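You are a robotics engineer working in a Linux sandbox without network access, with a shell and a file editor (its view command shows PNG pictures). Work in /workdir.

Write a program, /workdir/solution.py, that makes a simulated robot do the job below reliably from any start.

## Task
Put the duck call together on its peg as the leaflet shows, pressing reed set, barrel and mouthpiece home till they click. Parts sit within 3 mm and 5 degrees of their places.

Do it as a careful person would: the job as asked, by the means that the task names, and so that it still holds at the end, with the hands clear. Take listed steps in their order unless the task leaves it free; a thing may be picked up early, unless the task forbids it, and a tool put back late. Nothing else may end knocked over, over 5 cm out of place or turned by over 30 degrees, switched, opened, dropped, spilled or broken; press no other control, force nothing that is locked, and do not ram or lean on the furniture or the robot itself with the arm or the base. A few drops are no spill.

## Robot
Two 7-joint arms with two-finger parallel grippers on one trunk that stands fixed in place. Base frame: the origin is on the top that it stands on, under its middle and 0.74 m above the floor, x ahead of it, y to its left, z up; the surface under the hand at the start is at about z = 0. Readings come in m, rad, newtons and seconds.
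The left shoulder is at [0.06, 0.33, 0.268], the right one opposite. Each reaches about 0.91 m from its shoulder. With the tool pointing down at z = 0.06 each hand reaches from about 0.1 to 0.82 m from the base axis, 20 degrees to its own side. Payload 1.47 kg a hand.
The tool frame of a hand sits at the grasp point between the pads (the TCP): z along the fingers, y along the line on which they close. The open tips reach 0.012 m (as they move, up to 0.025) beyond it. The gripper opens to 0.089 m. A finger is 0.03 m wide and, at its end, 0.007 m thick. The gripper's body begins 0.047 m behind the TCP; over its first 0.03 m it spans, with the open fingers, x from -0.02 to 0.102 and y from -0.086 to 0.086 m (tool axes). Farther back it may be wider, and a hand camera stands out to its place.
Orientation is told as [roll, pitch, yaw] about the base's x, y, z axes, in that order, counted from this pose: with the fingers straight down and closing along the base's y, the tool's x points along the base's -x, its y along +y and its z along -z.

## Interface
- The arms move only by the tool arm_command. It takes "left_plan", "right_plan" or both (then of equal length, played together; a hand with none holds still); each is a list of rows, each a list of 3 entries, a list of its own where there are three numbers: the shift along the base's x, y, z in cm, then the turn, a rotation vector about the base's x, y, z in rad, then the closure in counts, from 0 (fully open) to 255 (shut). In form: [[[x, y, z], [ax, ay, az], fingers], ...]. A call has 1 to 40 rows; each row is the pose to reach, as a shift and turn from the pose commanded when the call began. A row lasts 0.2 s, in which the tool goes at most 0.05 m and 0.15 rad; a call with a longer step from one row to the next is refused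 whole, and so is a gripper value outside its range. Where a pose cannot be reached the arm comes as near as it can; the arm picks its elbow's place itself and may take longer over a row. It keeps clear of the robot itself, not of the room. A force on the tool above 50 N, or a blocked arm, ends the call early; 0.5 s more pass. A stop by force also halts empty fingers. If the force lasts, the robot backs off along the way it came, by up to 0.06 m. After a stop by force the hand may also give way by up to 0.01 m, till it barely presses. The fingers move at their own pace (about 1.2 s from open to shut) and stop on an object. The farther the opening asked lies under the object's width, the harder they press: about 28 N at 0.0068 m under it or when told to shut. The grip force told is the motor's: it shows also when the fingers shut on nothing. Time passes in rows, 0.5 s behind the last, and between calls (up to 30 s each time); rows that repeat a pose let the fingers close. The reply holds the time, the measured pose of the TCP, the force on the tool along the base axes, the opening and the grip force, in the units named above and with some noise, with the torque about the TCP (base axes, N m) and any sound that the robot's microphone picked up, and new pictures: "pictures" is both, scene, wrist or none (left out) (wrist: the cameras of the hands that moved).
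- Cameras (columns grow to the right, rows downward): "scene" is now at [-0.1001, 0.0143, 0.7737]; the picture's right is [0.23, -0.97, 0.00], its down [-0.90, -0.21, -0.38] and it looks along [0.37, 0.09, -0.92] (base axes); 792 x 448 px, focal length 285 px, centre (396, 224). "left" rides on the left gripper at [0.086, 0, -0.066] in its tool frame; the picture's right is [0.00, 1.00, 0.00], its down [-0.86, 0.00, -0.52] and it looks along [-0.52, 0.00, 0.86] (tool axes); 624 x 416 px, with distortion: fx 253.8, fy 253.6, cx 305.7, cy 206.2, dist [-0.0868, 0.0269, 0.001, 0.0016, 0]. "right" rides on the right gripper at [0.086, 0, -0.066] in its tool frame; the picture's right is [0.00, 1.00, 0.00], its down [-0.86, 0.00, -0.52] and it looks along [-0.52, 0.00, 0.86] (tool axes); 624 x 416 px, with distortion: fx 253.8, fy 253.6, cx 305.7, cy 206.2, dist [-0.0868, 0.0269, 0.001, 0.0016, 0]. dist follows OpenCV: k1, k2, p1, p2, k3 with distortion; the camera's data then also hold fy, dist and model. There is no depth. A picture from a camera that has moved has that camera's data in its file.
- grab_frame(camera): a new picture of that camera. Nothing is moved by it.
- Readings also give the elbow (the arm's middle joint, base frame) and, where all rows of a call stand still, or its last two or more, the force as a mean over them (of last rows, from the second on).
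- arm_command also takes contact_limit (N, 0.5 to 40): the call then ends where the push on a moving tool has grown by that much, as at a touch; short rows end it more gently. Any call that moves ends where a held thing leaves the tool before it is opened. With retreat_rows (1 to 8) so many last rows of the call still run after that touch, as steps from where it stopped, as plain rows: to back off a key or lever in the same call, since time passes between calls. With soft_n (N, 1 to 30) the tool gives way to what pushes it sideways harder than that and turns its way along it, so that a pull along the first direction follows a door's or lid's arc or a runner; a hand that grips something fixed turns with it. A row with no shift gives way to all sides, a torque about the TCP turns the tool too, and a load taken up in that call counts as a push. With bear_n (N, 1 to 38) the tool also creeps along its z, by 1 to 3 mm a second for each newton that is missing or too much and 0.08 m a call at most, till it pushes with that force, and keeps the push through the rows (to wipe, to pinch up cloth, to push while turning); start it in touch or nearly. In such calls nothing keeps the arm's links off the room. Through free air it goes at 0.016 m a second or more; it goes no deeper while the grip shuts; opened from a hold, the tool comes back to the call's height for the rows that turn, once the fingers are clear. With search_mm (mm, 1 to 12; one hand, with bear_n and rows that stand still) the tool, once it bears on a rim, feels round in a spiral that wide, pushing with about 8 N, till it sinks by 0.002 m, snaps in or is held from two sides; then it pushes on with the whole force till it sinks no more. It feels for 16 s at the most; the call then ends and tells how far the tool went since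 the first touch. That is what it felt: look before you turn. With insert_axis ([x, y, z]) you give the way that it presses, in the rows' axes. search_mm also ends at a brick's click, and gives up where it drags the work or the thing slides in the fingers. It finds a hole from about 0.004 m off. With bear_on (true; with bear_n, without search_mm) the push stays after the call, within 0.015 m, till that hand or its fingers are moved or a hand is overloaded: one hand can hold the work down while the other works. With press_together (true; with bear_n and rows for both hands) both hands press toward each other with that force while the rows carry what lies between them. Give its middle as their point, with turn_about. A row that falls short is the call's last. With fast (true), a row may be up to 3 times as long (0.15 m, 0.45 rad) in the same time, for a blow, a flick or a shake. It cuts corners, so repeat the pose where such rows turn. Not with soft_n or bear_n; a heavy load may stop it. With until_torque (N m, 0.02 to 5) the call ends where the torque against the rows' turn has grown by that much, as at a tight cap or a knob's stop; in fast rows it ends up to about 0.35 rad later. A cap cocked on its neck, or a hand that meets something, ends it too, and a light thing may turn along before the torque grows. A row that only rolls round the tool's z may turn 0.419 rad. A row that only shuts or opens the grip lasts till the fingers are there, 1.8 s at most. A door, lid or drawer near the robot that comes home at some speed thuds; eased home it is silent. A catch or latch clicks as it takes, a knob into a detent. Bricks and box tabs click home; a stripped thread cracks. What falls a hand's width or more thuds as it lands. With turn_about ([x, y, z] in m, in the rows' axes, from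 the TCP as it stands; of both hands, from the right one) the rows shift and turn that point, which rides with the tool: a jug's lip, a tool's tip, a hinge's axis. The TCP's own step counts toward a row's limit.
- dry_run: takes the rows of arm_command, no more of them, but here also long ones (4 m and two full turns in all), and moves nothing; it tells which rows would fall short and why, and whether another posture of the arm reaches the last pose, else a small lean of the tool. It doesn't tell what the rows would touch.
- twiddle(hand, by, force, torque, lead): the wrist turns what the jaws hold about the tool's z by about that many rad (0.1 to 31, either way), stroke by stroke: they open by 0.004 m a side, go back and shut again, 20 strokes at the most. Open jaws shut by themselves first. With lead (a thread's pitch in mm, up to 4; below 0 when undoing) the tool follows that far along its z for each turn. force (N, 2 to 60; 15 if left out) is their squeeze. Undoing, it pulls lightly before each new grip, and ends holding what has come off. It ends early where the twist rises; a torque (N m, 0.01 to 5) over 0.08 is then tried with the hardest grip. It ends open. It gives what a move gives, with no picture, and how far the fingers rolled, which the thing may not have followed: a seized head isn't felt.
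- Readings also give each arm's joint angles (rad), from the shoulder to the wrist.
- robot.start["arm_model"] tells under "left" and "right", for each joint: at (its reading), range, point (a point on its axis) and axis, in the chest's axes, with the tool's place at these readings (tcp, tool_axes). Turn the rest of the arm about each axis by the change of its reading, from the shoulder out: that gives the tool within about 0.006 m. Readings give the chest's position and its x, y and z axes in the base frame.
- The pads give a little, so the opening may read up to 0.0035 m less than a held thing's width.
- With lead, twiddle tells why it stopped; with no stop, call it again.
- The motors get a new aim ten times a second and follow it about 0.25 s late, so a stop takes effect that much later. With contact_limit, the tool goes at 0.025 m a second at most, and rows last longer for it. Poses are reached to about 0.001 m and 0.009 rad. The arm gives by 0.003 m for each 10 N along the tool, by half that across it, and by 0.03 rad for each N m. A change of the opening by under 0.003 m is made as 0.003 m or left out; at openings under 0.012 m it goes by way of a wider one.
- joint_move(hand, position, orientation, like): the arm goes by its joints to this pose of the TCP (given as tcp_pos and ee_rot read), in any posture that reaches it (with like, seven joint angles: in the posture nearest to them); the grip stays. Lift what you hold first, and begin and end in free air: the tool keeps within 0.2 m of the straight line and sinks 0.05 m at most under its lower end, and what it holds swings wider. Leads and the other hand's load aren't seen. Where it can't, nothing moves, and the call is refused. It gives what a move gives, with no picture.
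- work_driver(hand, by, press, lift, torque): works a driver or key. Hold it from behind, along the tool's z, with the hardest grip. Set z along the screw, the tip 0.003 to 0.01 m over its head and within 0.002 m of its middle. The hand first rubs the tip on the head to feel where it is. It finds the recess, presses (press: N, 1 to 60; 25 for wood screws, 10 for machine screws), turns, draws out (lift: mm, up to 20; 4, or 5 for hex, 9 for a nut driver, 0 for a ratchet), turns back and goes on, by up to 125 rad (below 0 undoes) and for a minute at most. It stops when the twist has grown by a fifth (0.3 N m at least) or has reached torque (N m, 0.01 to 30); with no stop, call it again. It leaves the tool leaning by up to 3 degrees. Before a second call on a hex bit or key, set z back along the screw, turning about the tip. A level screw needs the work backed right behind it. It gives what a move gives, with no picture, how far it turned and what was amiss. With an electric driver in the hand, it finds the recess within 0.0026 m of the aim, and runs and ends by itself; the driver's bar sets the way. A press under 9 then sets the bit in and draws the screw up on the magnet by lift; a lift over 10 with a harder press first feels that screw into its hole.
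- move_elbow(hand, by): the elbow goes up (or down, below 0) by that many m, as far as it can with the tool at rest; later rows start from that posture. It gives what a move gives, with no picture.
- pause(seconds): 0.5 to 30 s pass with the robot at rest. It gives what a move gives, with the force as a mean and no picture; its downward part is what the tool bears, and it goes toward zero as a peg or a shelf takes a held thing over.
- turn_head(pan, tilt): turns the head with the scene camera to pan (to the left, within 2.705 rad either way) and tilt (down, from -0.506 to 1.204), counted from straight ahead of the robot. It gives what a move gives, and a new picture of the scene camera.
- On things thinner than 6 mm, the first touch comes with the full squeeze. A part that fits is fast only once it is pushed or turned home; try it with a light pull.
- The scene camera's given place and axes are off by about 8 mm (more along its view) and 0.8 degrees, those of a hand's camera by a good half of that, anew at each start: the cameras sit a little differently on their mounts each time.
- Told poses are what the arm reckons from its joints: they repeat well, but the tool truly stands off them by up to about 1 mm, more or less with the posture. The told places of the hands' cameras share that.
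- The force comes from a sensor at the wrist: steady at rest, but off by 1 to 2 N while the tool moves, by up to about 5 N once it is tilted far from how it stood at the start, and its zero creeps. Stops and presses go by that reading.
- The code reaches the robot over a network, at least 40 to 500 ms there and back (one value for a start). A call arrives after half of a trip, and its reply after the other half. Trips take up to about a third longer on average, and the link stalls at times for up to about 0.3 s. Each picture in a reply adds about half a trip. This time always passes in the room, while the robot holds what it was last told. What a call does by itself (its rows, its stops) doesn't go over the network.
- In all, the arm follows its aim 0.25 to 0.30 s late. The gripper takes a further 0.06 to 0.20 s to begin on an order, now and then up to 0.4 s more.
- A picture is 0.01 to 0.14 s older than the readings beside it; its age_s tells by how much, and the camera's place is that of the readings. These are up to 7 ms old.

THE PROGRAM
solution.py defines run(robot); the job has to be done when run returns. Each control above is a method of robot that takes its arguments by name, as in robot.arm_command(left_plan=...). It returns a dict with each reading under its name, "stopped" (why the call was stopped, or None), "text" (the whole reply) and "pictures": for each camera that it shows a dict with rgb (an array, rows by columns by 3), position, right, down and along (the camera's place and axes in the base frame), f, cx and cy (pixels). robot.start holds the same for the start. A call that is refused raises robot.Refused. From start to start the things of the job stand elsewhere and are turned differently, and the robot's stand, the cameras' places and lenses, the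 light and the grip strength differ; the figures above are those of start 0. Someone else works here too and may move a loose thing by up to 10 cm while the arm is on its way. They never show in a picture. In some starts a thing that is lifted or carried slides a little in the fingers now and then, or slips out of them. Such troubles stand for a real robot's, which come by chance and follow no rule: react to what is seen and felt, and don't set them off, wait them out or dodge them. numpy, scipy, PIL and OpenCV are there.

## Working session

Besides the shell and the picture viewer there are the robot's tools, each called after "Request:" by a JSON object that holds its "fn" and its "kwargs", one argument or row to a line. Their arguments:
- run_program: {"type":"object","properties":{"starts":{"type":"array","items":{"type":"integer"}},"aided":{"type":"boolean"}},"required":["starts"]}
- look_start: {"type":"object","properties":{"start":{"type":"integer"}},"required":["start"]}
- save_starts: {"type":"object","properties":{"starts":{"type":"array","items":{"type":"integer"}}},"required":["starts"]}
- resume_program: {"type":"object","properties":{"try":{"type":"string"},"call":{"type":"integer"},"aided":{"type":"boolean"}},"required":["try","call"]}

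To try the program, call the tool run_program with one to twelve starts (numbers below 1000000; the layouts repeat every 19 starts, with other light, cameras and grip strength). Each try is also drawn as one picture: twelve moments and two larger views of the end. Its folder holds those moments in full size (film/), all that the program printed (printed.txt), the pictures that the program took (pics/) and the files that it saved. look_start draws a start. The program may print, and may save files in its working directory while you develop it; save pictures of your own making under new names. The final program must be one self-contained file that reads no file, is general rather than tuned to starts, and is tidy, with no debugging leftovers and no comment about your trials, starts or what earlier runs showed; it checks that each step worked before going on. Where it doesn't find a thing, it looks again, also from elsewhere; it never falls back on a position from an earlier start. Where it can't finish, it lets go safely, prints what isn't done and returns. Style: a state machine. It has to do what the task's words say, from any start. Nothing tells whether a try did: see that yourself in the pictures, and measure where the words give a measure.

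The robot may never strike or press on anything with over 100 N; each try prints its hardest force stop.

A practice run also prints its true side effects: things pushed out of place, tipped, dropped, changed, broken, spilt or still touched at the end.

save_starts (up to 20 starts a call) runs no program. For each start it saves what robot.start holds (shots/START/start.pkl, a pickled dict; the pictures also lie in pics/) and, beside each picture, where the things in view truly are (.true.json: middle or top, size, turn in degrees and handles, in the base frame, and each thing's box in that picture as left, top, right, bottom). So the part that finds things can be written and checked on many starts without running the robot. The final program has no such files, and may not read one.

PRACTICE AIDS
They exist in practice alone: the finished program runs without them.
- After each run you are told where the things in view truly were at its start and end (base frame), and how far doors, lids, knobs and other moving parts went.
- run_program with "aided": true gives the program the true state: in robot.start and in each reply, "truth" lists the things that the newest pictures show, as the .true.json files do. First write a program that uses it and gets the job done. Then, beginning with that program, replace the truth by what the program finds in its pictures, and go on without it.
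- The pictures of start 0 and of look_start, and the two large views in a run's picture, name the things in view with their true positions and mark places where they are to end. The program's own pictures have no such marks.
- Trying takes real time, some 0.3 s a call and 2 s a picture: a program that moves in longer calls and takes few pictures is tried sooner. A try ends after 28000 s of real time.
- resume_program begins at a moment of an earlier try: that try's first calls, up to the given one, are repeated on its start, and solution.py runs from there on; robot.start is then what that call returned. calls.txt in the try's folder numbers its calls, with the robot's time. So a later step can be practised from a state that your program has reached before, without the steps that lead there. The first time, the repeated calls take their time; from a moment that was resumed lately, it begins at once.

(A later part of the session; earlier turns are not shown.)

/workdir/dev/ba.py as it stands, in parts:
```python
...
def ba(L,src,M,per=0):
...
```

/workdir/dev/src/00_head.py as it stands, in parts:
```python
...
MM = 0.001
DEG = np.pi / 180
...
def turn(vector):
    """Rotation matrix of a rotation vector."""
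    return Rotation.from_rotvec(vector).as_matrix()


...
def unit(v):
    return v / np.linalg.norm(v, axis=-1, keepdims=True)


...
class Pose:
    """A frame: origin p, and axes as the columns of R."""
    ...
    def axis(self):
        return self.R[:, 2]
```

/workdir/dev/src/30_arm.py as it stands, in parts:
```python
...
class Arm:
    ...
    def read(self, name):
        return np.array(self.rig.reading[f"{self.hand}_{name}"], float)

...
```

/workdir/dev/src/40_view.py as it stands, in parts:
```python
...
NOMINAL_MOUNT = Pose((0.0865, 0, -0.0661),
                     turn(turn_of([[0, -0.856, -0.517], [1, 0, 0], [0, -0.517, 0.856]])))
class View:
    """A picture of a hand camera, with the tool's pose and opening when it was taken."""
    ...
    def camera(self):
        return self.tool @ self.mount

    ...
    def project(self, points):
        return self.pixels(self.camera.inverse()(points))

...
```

```bash
cd /workdir && cat dev/ba.py && ls runs/007_start0 runs/007_start0/pics && cat runs/007_start0/printed.txt | head -30 && python3 -c "
import json
for t in json.load(open('shots/0/pics/000_scene.true.json'))['things']: print(t)"
```

```text
import sys; sys.path.insert(0,'dev')
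from common import *
from scipy.optimize import least_squares
exec(open('dev/src/00_head.py').read())
np.set_printoptions(precision=3,suppress=True,linewidth=200)
MOUNT0=Pose((0.0865,0,-0.0661),turn(turn_of(np.array([[0,1,0],[-0.856,0,-0.517],[-0.517,0,0.856]]).T)))
def told(p): return Pose(p['position'],turn(turn_of(np.array([p['right'],p['down'],p['along']]).T)))
def undist(p,uv):
    K=np.array([[p['f'],0,p['cx']],[0,p['fy'],p['cy']],[0,0,1.]])
    xy=cv2.undistortPointsIter(np.array(uv,float).reshape(-1,1,2),K,np.array(p['dist'],float),None,None,(3,30,1e-9))[:,0]
    return np.c_[xy,np.ones(len(xy))]
def matches(L):
    sift=cv2.SIFT_create(contrastThreshold=0.012,enable_precise_upscale=True); F=[]
    for e in L:
        g=cv2.cvtColor(e['pic']['rgb'],cv2.COLOR_RGB2GRAY); m=np.full(g.shape,255,np.uint8); m[235:,:235]=0; m[235:,375:]=0; m[375:]=0
        k,d=sift.detectAndCompute(g,m); F.append((undist(e['pic'],[x.pt for x in k]),d,np.array([x.size for x in k])))
    M=[]
    for i in range(len(L)):
        for j in range(i):
            mm=[a for a,b in cv2.BFMatcher().knnMatch(F[i][1],F[j][1],k=2) if a.distance<0.75*b.distance and F[i][2][a.queryIdx]<8]
            if len(mm)>4: M.append((i,j,F[i][0][[a.queryIdx for a in mm]],F[j][0][[a.trainIdx for a in mm]]))
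    return M
def pack(M):
    return (np.concatenate([[i]*len(a) for i,j,a,b in M]),np.concatenate([[j]*len(a) for i,j,a,b in M]),np.vstack([m[2] for m in M]),np.vstack([m[3] for m in M]))
def epi(C,M,depth=False):
    I,J,a,b=M; P=np.array([c.p for c in C]); R=np.array([c.R for c in C])
    t=unit(P[J]-P[I]); A=np.einsum('nab,nb->na',R[I],a); B=np.einsum('nab,nb->na',R[J],b)
    if depth:
        n=np.cross(A,B); s=(np.cross(P[J]-P[I],B)*n).sum(1)/(n*n).sum(1); return P[I]+s[:,None]*A,s
    n1=np.einsum('na,nab->nb',np.cross(t,B),R[I]); n2=np.einsum('na,nab->nb',np.cross(t,A),R[J])
    return 254*(A*np.cross(t,B)).sum(1)/np.sqrt((n1[:,:2]**2).sum(1)+(n2[:,:2]**2).sum(1))
def ba(L,src,M,per=0):
    T=[Pose(*e['pose']) if src=='tcp' else told(e['pic'])@MOUNT0.inverse() for e in L]
    def cams(x):
        m=Pose(MOUNT0.p+x[:3]*1e-3,turn(x[3:6]*DEG)@MOUNT0.R)
        if len(x)>6: return [Pose(t.p+x[6+6*i:9+6*i]*1e-3,turn(x[9+6*i:12+6*i]*DEG)@t.R)@m for i,t in enumerate(T)]
        return [t@m for t in T]
    x=np.zeros(6); M0=pack(M)
    for sc in (4,1.5,0.5):
        Xw,s=epi(cams(x),M0,True); k=(np.abs(epi(cams(x),M0))<3*sc)&(s>0.08)&(Xw[:,2]>-0.04)&(s<1); M=[m[k] for m in M0]
        x=least_squares(lambda x:epi(cams(x),M),x,loss='cauchy',f_scale=sc).x
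    if per:
        pri=np.tile([1/0.2]*3+[1/0.04]*3,len(L))
        x=least_squares(lambda x:np.r_[(lambda e:0.5*np.sign(e)*np.sqrt(np.log1p((e/0.5)**2)))(epi(cams(x),M)),0.4*x[6:]*pri],np.r_[x,np.zeros(6*len(L))],max_nfev=15).x
    e=epi(cams(x),M); Xw,s=epi(cams(x),M,True); tz=Xw[np.abs(Xw[:,2])<0.004,2]
    return x,np.median(np.abs(e)),((np.abs(e)<1).sum(),'table z',np.median(tz)*1e3,len(tz)),cams(x)
if __name__=='__main__':
  for run in sys.argv[1:]:
    log=pickle.load(open(run+'/log.pkl','rb')); res={}
    for h in HANDS:
        L=[e for e in log if e['hand']==h and e['tag'] in ('cal','survey')]
        mt=np.array([(lambda m:np.r_[(m.p-MOUNT0.p)*1e3,turn_of(m.R@MOUNT0.R.T)/DEG])(Pose(*e['pose']).inverse()@told(e['pic'])) for e in L])
        M=matches(L)
        for src in ('tcp',):
            x,med,n,C=ba(L,src,M,1); print(run[-8:],h,x[:6],round(med,2),int(n[0]),round(float(n[2]),2))
            res[h,src]=x[:6]; res[h,src,'cams']=[(c.p,c.R) for c in C]
    pickle.dump(res,open(run+'/ba.pkl','wb'))
runs/007_start0:
calls.txt
film
film.png
log.pkl
pics
printed.txt
solution.py

runs/007_start0/pics:
000_left.json
000_left.png
000_right.json
000_right.png
000_scene.json
000_scene.png
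009_right.json
009_right.png
014_right.json
014_right.png
019_right.json
019_right.png
024_right.json
024_right.png
032_left.json
032_left.png
036_left.json
036_left.png
039_left.json
039_left.png
043_left.json
043_left.png
048_left.json
048_left.png
057_left.json
057_left.png
065_left.json
065_left.png
075_left.json
075_left.png
081_right.json
081_right.png
099_left.json
099_left.png
105_right.json
105_right.png
109_right.json
109_right.png
112_right.json
112_right.png
130_left.json
130_left.png
136_right.json
136_right.png
139_right.json
139_right.png
142_right.json
142_right.png
166_right.json
166_right.png
171_left.json
171_left.png
mouth 0.0 20.8 [0.313  0.2525 0.0358]
True
barrel 0.0335 27.7 [0.2234 0.2384 0.028 ]
True
reed 0.0155 27.8 [0.191  0.1511 0.0262]
True
insert 0.0285 28.7 [ 0.2118 -0.217   0.0607]
True
{'name': 'call insert', 'centre': [0.212, -0.217, 0.032], 'size': [0.034, 0.032, 0.063], 'yaw': -142.0, 'tilt': 0, 'foot_top_z': [0.0, 0.063], 'box': [495, 234, 512, 250]}
{'name': 'brass band', 'centre': [0.068, 0.06, 0.006], 'size': [0.034, 0.033, 0.012], 'yaw': 17.0, 'tilt': 0, 'foot_top_z': [0.0, 0.012], 'box': [390, 263, 402, 276]}
{'name': 'reed set', 'centre': [0.191, 0.151, 0.008], 'size': [0.015, 0.016, 0.056], 'yaw': 43.0, 'tilt': 90, 'foot_top_z': [0.0, 0.016], 'box': [367, 217, 385, 229]}
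{'name': 'call barrel', 'centre': [0.224, 0.238, 0.016], 'size': [0.034, 0.032, 0.072], 'yaw': -121.0, 'tilt': 90, 'foot_top_z': [0.0, 0.032], 'box': [339, 194, 363, 216]}
{'name': 'mouthpiece', 'centre': [0.313, 0.252, 0.014], 'size': [0.034, 0.032, 0.028], 'yaw': 105.0, 'tilt': 0, 'foot_top_z': [0.0, 0.028], 'box': [350, 174, 361, 187]}
{'name': 'leaflet', 'centre': [0.506, 0.007, 0.133], 'size': [0.42, 0.193, 0.265], 'yaw': -107.0, 'tilt': 0, 'foot_top_z': [0.0, 0.265], 'box': [374, 40, 547, 198]}
{'name': 'pump cover', 'centre': [0.22, 0.61, 0.139], 'size': [0.049, 0.046, 0.033], 'yaw': -90.0, 'tilt': 0, 'foot_top_z': [0.122, 0.155], 'box': [207, 153, 226, 169]}
{'name': 'new impeller', 'centre': [0.18, 0.44, 0.012], 'size': [0.036, 0.034, 0.023], 'yaw': -90.0, 'tilt': 0, 'foot_top_z': [0.0, 0.023]}
{'name': 'leaflet', 'centre': [0.489, 0.61, 0.133], 'size': [0.42, 0.193, 0.265], 'yaw': -90.0, 'tilt': 0, 'foot_top_z': [0.0, 0.265], 'box': [173, 22, 338, 152]}
```

View /workdir/start0/pics/000_scene.png

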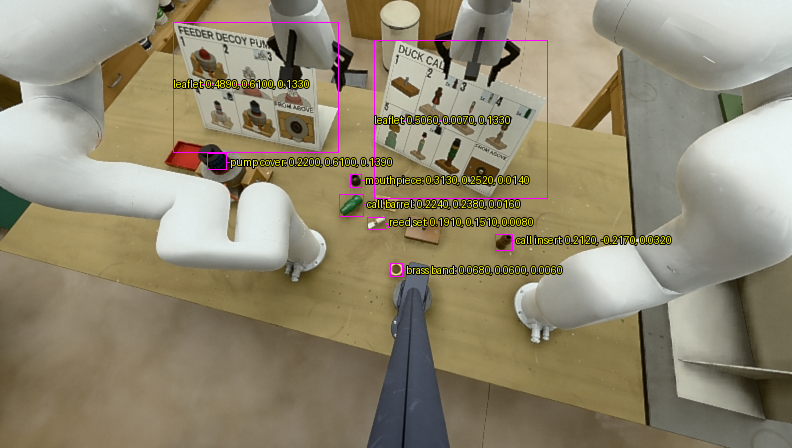

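```bash
cd /workdir && cat > dev/geo.py <<'EOF'
import sys; sys.path.insert(0,'dev')
from ba import *
exec(open('dev/src/40_view.py').read())
def mount(x): return Pose(NOMINAL_MOUNT.p+x[:3]*MM,turn(x[3:6]*DEG)@NOMINAL_MOUNT.R)
log=pickle.load(open('runs/007_start0/log.pkl','rb')); res=pickle.load(open('runs/005_start0/ba.pkl','rb'))
V=[View(e['pic'],Pose(*e['pose']),e['w'],mount(res[e['hand'],'tcp'])) for e in log]
def crop(i,c,half,S,gamma=0.75,rot=True):
    v=V[i]; o=np.round(v.project(np.array([c]))[0]).astype(int)-half
    im=cv2.copyMakeBorder(log[i]['pic']['rgb'],200,200,200,200,cv2.BORDER_CONSTANT)[o[1]+200:o[1]+200+2*half,o[0]+200:o[0]+200+2*half]
    im=cv2.resize((255*(im/255)**gamma).astype(np.uint8),None,fx=S,fy=S,interpolation=cv2.INTER_CUBIC)
    return im,o
if __name__=='__main__':
    for i,e in enumerate(log): print(i,e['tag'],e['hand'],V[i].camera.p,V[i].camera.axis)
    C={0:(0.212,-0.217,0.033),1:(0.212,-0.217,0.063),2:(0.209,0.009,0.03),3:(0.209,0.009,0.05),6:(0.224,0.238,0.016),7:(0.191,0.151,0.008),8:(0.191,0.151,0.008),9:(0.068,0.06,0.008)}
    ims=[crop(i,c,90,2.5)[0][::-1,::-1] for i,c in C.items()]
    cv2.imwrite('view/a.png',np.vstack([np.hstack(ims[i:i+4]) for i in (0,4)])[:,:,::-1])
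EOF
python3 dev/geo.py
```

```text
0 insert right [ 0.333 -0.21   0.071] [-0.948 -0.061 -0.311]
1 insert right [ 0.212 -0.221  0.199] [-0.004  0.001 -1.   ]
2 peg right [0.334 0.016 0.067] [-0.949 -0.059 -0.31 ]
3 peg right [0.206 0.009 0.191] [ 0.002  0.003 -1.   ]
4 mouth left [0.387 0.182 0.055] [-0.695  0.634 -0.34 ]
5 mouth left [0.314 0.255 0.161] [ 0.005 -0.008 -1.   ]
6 barrel left [0.225 0.241 0.163] [ 0.003 -0.006 -1.   ]
7 reed left [0.193 0.152 0.156] [ 0.002 -0.002 -1.   ]
8 reed left [0.121 0.088 0.049] [ 0.665  0.62  -0.417]
9 band left [0.126 0.125 0.109] [-0.419 -0.491 -0.764]
10 band left [0.051 0.055 0.19 ] [ 0.083  0.037 -0.996]
11 mouth held left [0.252 0.192 0.165] [ 0.365  0.377 -0.851]
12 mouth shown right [ 0.266 -0.129  0.175] [0.006 0.865 0.502]
13 barrel held left [0.152 0.282 0.157] [ 0.452 -0.266 -0.851]
14 barrel shown right [ 0.267 -0.147  0.165] [-0.002  0.863  0.506]
15 barrel shown right [ 0.267 -0.139  0.372] [-0.002  0.815 -0.58 ]
16 barrel shown right [ 0.27  -0.098  0.415] [-0.005  0.586 -0.81 ]
17 reed held left [0.134 0.214 0.156] [ 0.36  -0.379 -0.852]
18 reed shown right [ 0.266 -0.147  0.166] [0.005 0.866 0.5  ]
19 reed shown right [ 0.266 -0.138  0.373] [ 0.005  0.811 -0.585]
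20 reed shown right [ 0.27  -0.098  0.415] [-0.003  0.583 -0.812]
21 insert held right [ 0.178 -0.302  0.194] [ 0.187  0.482 -0.856]
22 insert shown left [0.271 0.123 0.179] [ 0.002 -0.864  0.503]
```

View /workdir/view/a.png

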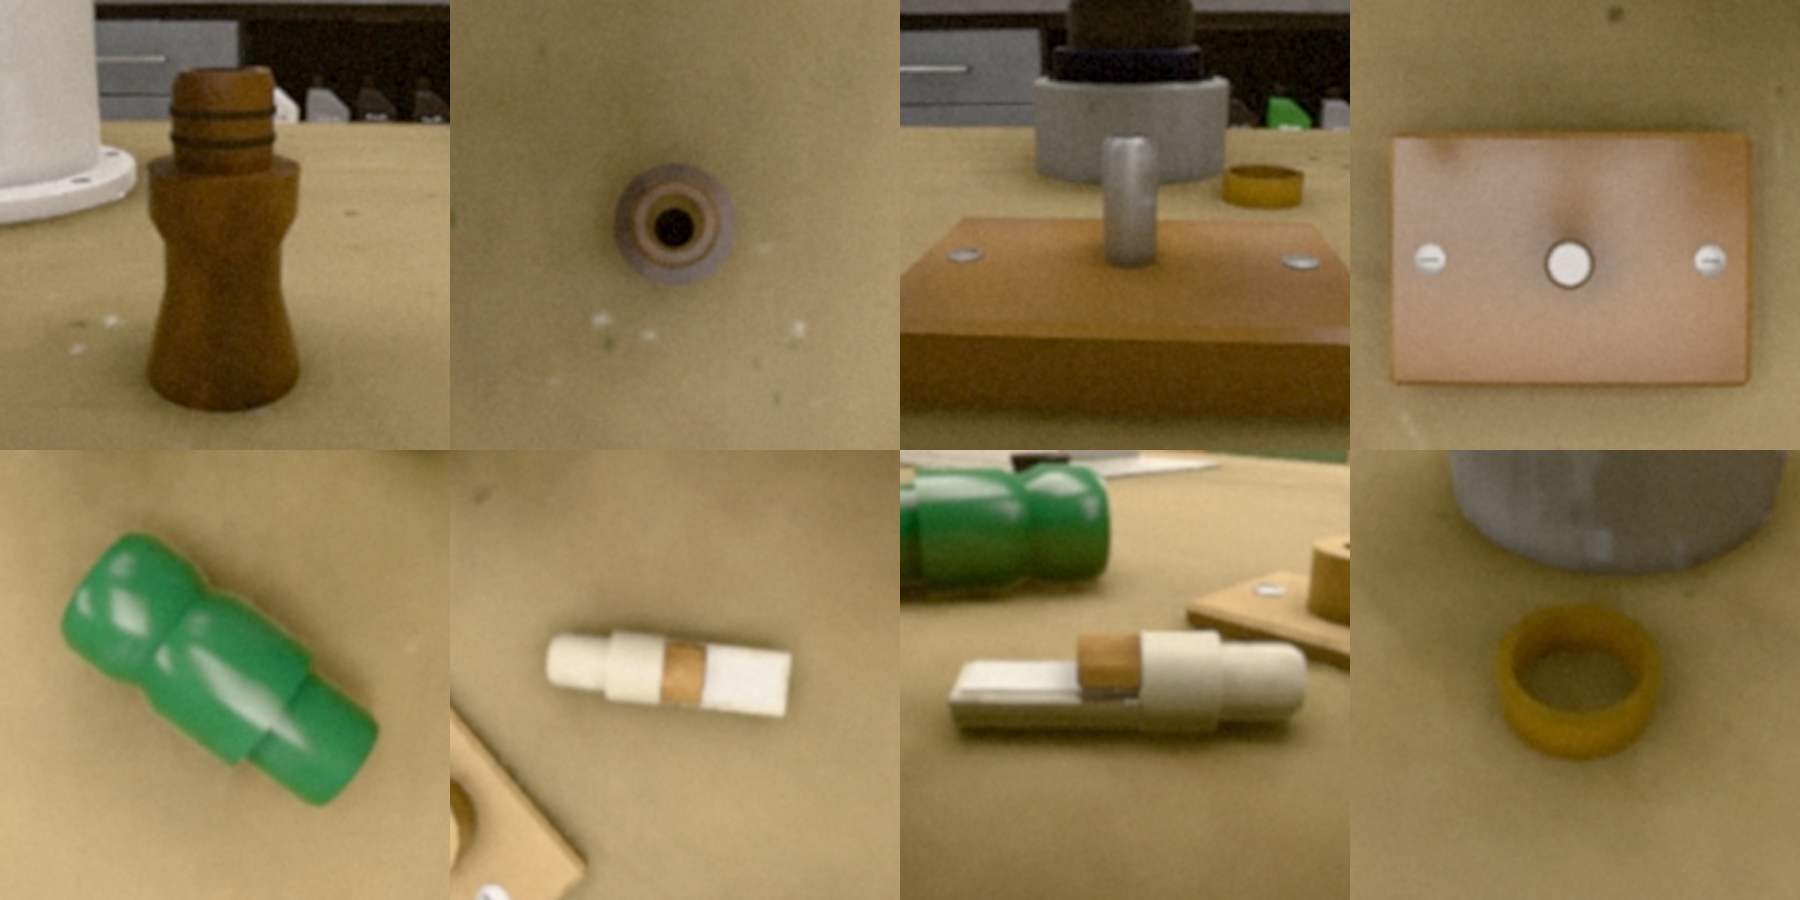

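```bash
cd /workdir && cat > dev/t3.py <<'EOF'
import sys; sys.path.insert(0,'dev')
from geo import *
def rect(i,o,ax,w,h0,h1,S=9,u=None):
    v=V[i]; o=np.array(o,float); ax=np.array(ax,float)
    if u is None: u=unit(np.cross(ax,v.camera.p-o))
    a=np.arange(-w*S,w*S+1)/S; b=np.arange(h1*S,h0*S-1,-1)/S
    P=o+MM*(a[None,:,None]*u+b[:,None,None]*ax)
    uv=v.project(P.reshape(-1,3)).reshape(len(b),len(a),2)
    im=cv2.remap(log[i]['pic']['rgb'],uv.astype(np.float32),None,cv2.INTER_CUBIC); im=(255*(im/255)**0.7).astype(np.uint8)
    for k in range(-w,w+1):
        for m in range(h0,h1+1):
            if k%5==0 or m%5==0: cv2.circle(im,((k+w)*S,(h1-m)*S),1 if k%5 or m%5 else 2,(0,0,255) if k%10 and m%10 else (255,0,255),-1)
    for m in range(h0,h1+1):
        if m%10==0: cv2.putText(im,str(m),(2,(h1-m)*S-3),0,0.5,(255,255,255),1)
    return im
d=lambda a:np.array([np.cos(a*DEG),np.sin(a*DEG),0])
if __name__=='__main__':
  ims=[rect(0,(0.212,-0.217,0),Z,20,-8,80),rect(2,(0.209,0.009,0),Z,15,-8,80),rect(6,np.array((0.224,0.238,0.0165))-0.036*d(149),d(149),20,-8,80),rect(7,np.array((0.191,0.151,0.008))-0.028*d(133),d(133),15,-8,80),rect(8,np.array((0.191,0.151,0.008))-0.028*d(133),d(133),15,-8,80)]
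  cv2.imwrite('view/a.png',np.hstack(ims)[:,:,::-1])
EOF
python3 dev/t3.py
```

```text
(no output)
```

View /workdir/view/a.png

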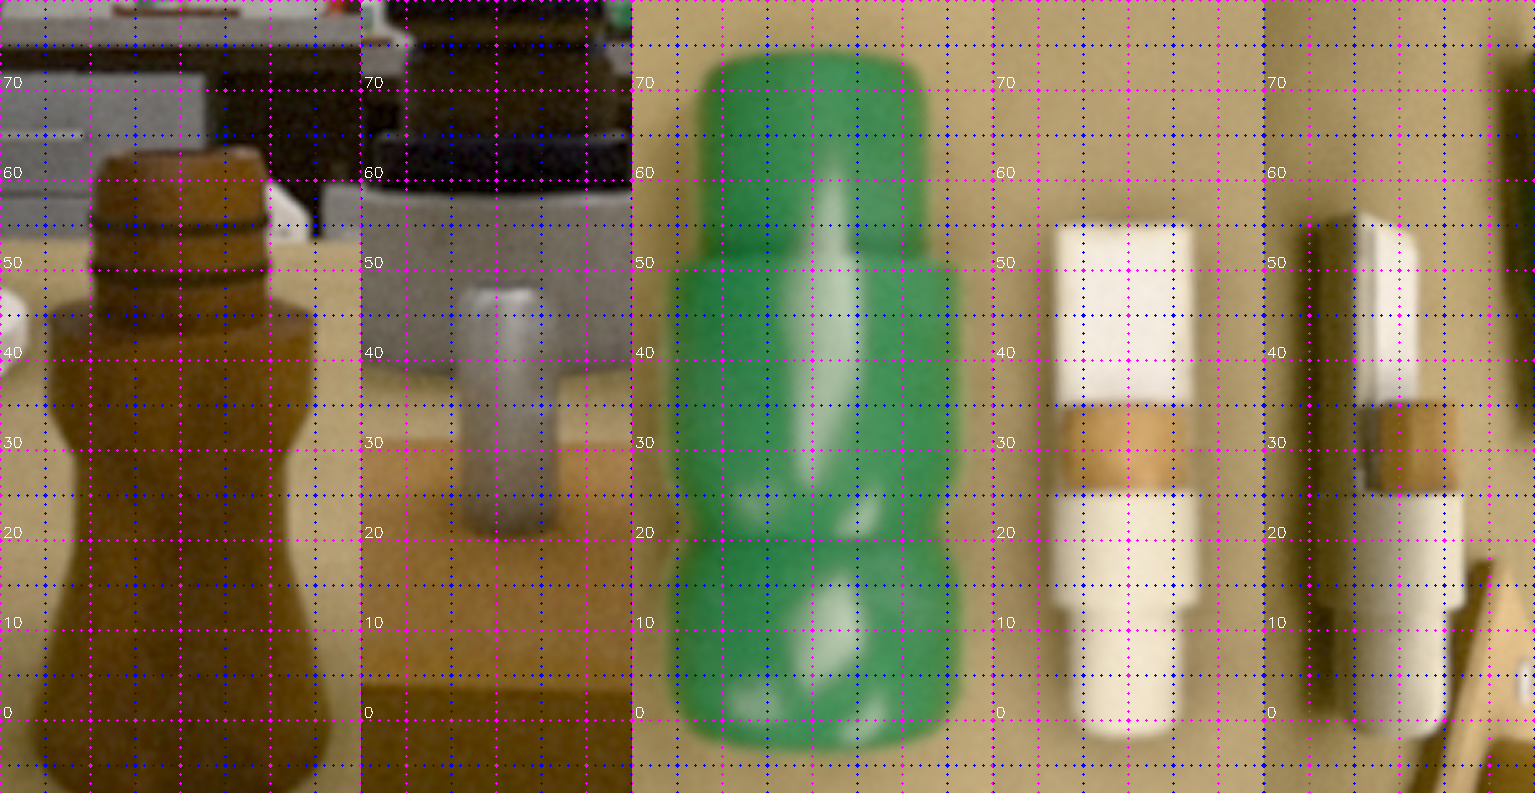

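```bash
cd /workdir && cat > dev/t4.py <<'EOF'
import sys; sys.path.insert(0,'dev')
import geo
from t3 import *
A=[rect(3,(0.209,0.009,0.048),X,12,-12,12,u=-Y),rect(10,(0.068,0.06,0.012),X,20,-20,20,u=-Y),rect(1,(0.212,-0.217,0.063),X,20,-20,20,u=-Y),rect(9,(0.068,0.06,0.0),Z,20,-15,30)]
B=[rect(3,(0.209,0.009,0.022),X,55,-40,40,S=6,u=-Y)]
for s in range(1,13):
    L=pickle.load(open(f'runs/006_start{s}/log.pkl','rb')); R=pickle.load(open(f'runs/006_start{s}/ba.pkl','rb'))
    for e in L:
        if e['tag']=='mouthpiece':
            log.append(e); V.append(View(e['pic'],Pose(*e['pose']),e['w'],mount(R[e['hand'],'tcp']))); c=[t for t in e['truth'] if t['name']=='mouthpiece'][0]['centre']
            if V[-1].camera.axis[2]>-0.8 and len(B)<4: print(s,V[-1].camera.axis,V[-1].camera.p); B.append(rect(len(V)-1,(c[0],c[1],0),Z,20,-15,40))
def row(I,W=1800):
    H=max(i.shape[0] for i in I); r=np.hstack([np.pad(i,((0,H-i.shape[0]),(0,0),(0,0))) for i in I]); return np.pad(r,((0,0),(0,W-r.shape[1]),(0,0)))
cv2.imwrite('view/a.png',np.vstack([row(A),row(B)])[:,:,::-1])
EOF
python3 dev/t4.py; cat dev/x_cal.py
```

```text
def run(robot):
    rig=Rig(robot); truth_obstacles(rig); log=[]; T=robot.start['truth']
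    rng=np.random.default_rng(int(1e4*robot.start['left_tcp_pos'][0]))
    park={h:Pose((0.27,0.45*SIDE[h],0.36),DOWN) for h in HANDS}
    for h in HANDS:
        a=rig.arms[h]; a.glide(Pose((a.pose.p[0]-0.04,a.pose.p[1],0.36),DOWN))
    for h in HANDS: print(h,'park',rig.arms[h].reach([park[h]]) is not None)
    for h in HANDS:
        arm=rig.arms[h]; s=SIDE[h]
        def shot(poses,tag):
            if arm.reach(poses): rig.call('pause',seconds=0.5); snap(arm,tag,log); log[-1]['truth']=T
            else: print('no',h,tag)
        shot([cam_pose((0.29,0.08*s,0),0.36,0,0)],'survey')
        for dist,tilt,head in [(0.24,31,0),(0.24,31,60),(0.24,31,120),(0.24,31,180),(0.2,10,60),(0.22,50,70),(0.25,5,0),(0.24,40,-30)]:
            shot([cam_pose((0.27,0.02,0),dist,tilt*DEG,s*head*DEG)],'cal')
        for t in T:
            if t['name'] in('call insert','brass band','reed set','call barrel','mouthpiece') and t['centre'][1]*s>0:
                c=np.array(t['centre']); top=t['foot_top_z'][1]; a0=rng.uniform(-3,3)
                shot([Pose((c[0],c[1],top+0.05),turn(Z*(a0+k))@DOWN) for k in (0,0.8,1.6,2.4,3.2,4,4.8,5.6)],t['name'])
                shot([cam_pose(c,0.19,8*DEG,a0+k) for k in (0,0.8,1.6,2.4,3.2,4,4.8,5.6)],t['name'])
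        arm.reach([park[h]])
    pickle.dump(log,open('log.pkl','wb'))
```

View /workdir/view/a.png

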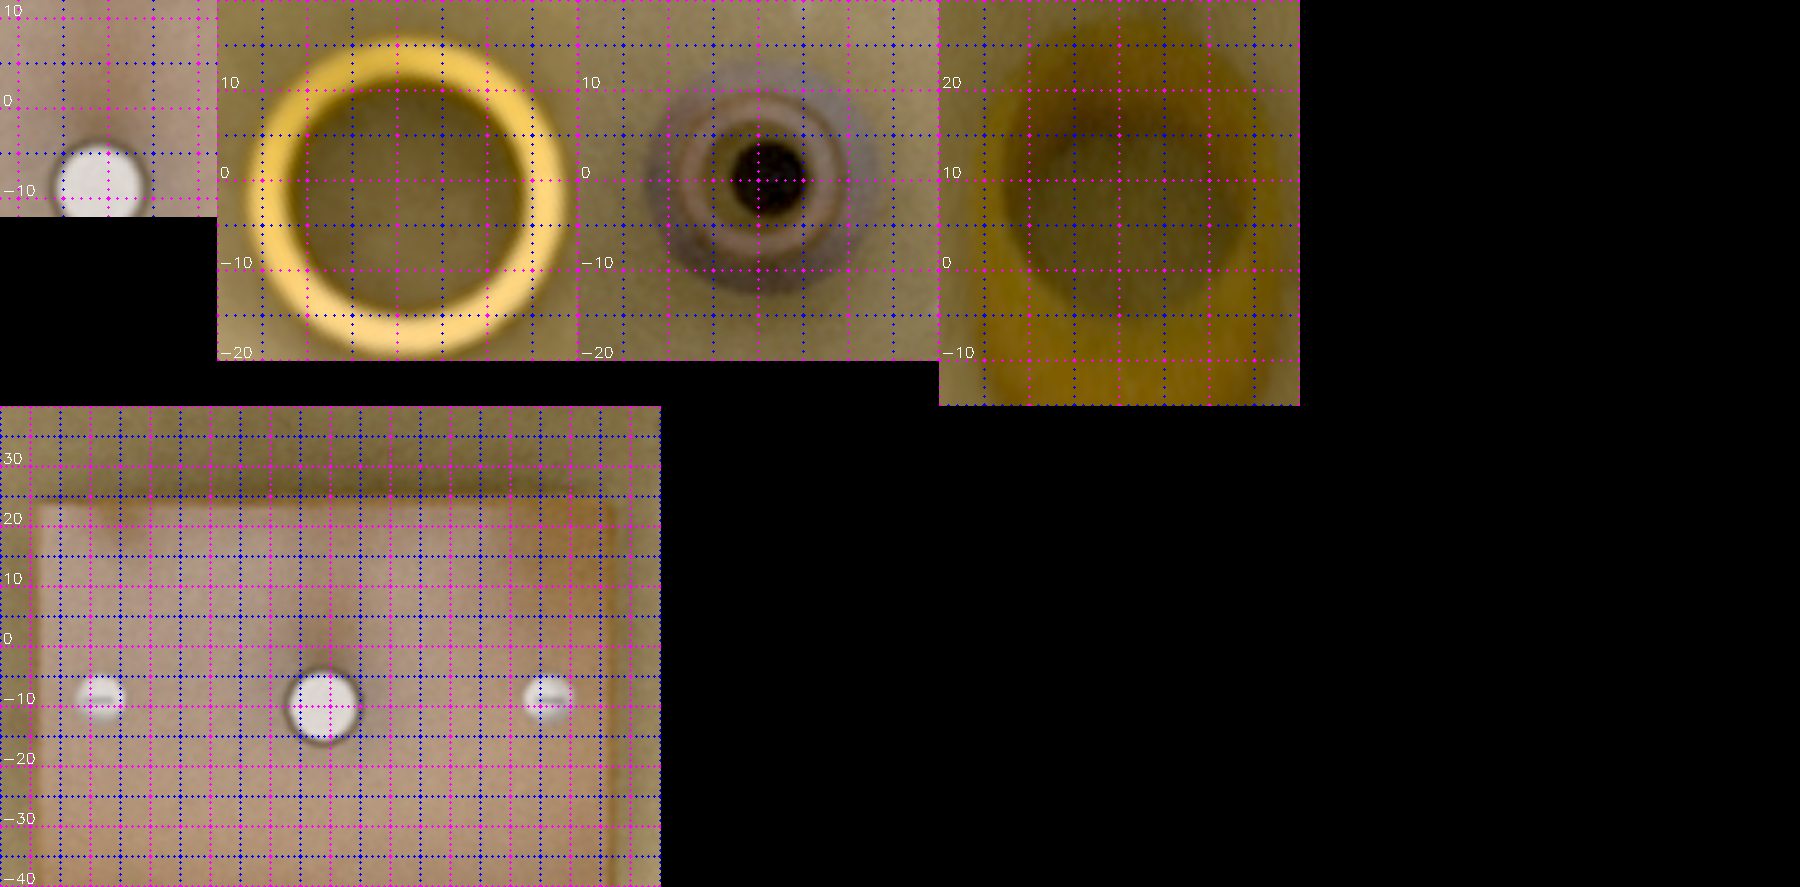

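```bash
cd /workdir && cat > dev/t4.py <<'EOF'
import sys; sys.path.insert(0,'dev')
import geo
from t3 import *
A=[rect(4,(0.32,0.322,0),Z,20,-10,40),rect(2,(0.2,0.01,0),Z,10,0,55),rect(2,(0.235,0.01,0),Z,55,-5,25,S=6,u=Y)]
B=[]
for s in range(1,13):
    L=pickle.load(open(f'runs/006_start{s}/log.pkl','rb')); R=pickle.load(open(f'runs/006_start{s}/ba.pkl','rb'))
    for e in L:
        if e['tag']=='mouthpiece':
            log.append(e); V.append(View(e['pic'],Pose(*e['pose']),e['w'],mount(R[e['hand'],'tcp']))); c=[t for t in e['truth'] if t['name']=='mouthpiece'][0]['centre']
            if V[-1].camera.axis[2]>-0.9 and len(B)<3: print(s,V[-1].camera.axis,V[-1].camera.p); B.append(rect(len(V)-1,(c[0],c[1],0),Z,20,-15,40))
            elif V[-1].camera.axis[2]<-0.9 and len(B)==3: B.append(rect(len(V)-1,(c[0],c[1],0.028),X,20,-20,20,u=-Y))
def row(I,W=1500):
    H=max(i.shape[0] for i in I); r=np.hstack([np.pad(i,((0,H-i.shape[0]),(0,0),(0,0))) for i in I]); return np.pad(r,((0,0),(0,W-r.shape[1]),(0,0)))
cv2.imwrite('view/a.png',np.vstack([row(A),row(B)])[:,:,::-1])
EOF
python3 dev/t4.py
```

```text
1 [-0.397 -0.341 -0.852] [0.238 0.151 0.14 ]
2 [ 0.406  0.323 -0.855] [0.314 0.191 0.148]
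3 [ 0.512 -0.061 -0.857] [0.121 0.183 0.146]
```

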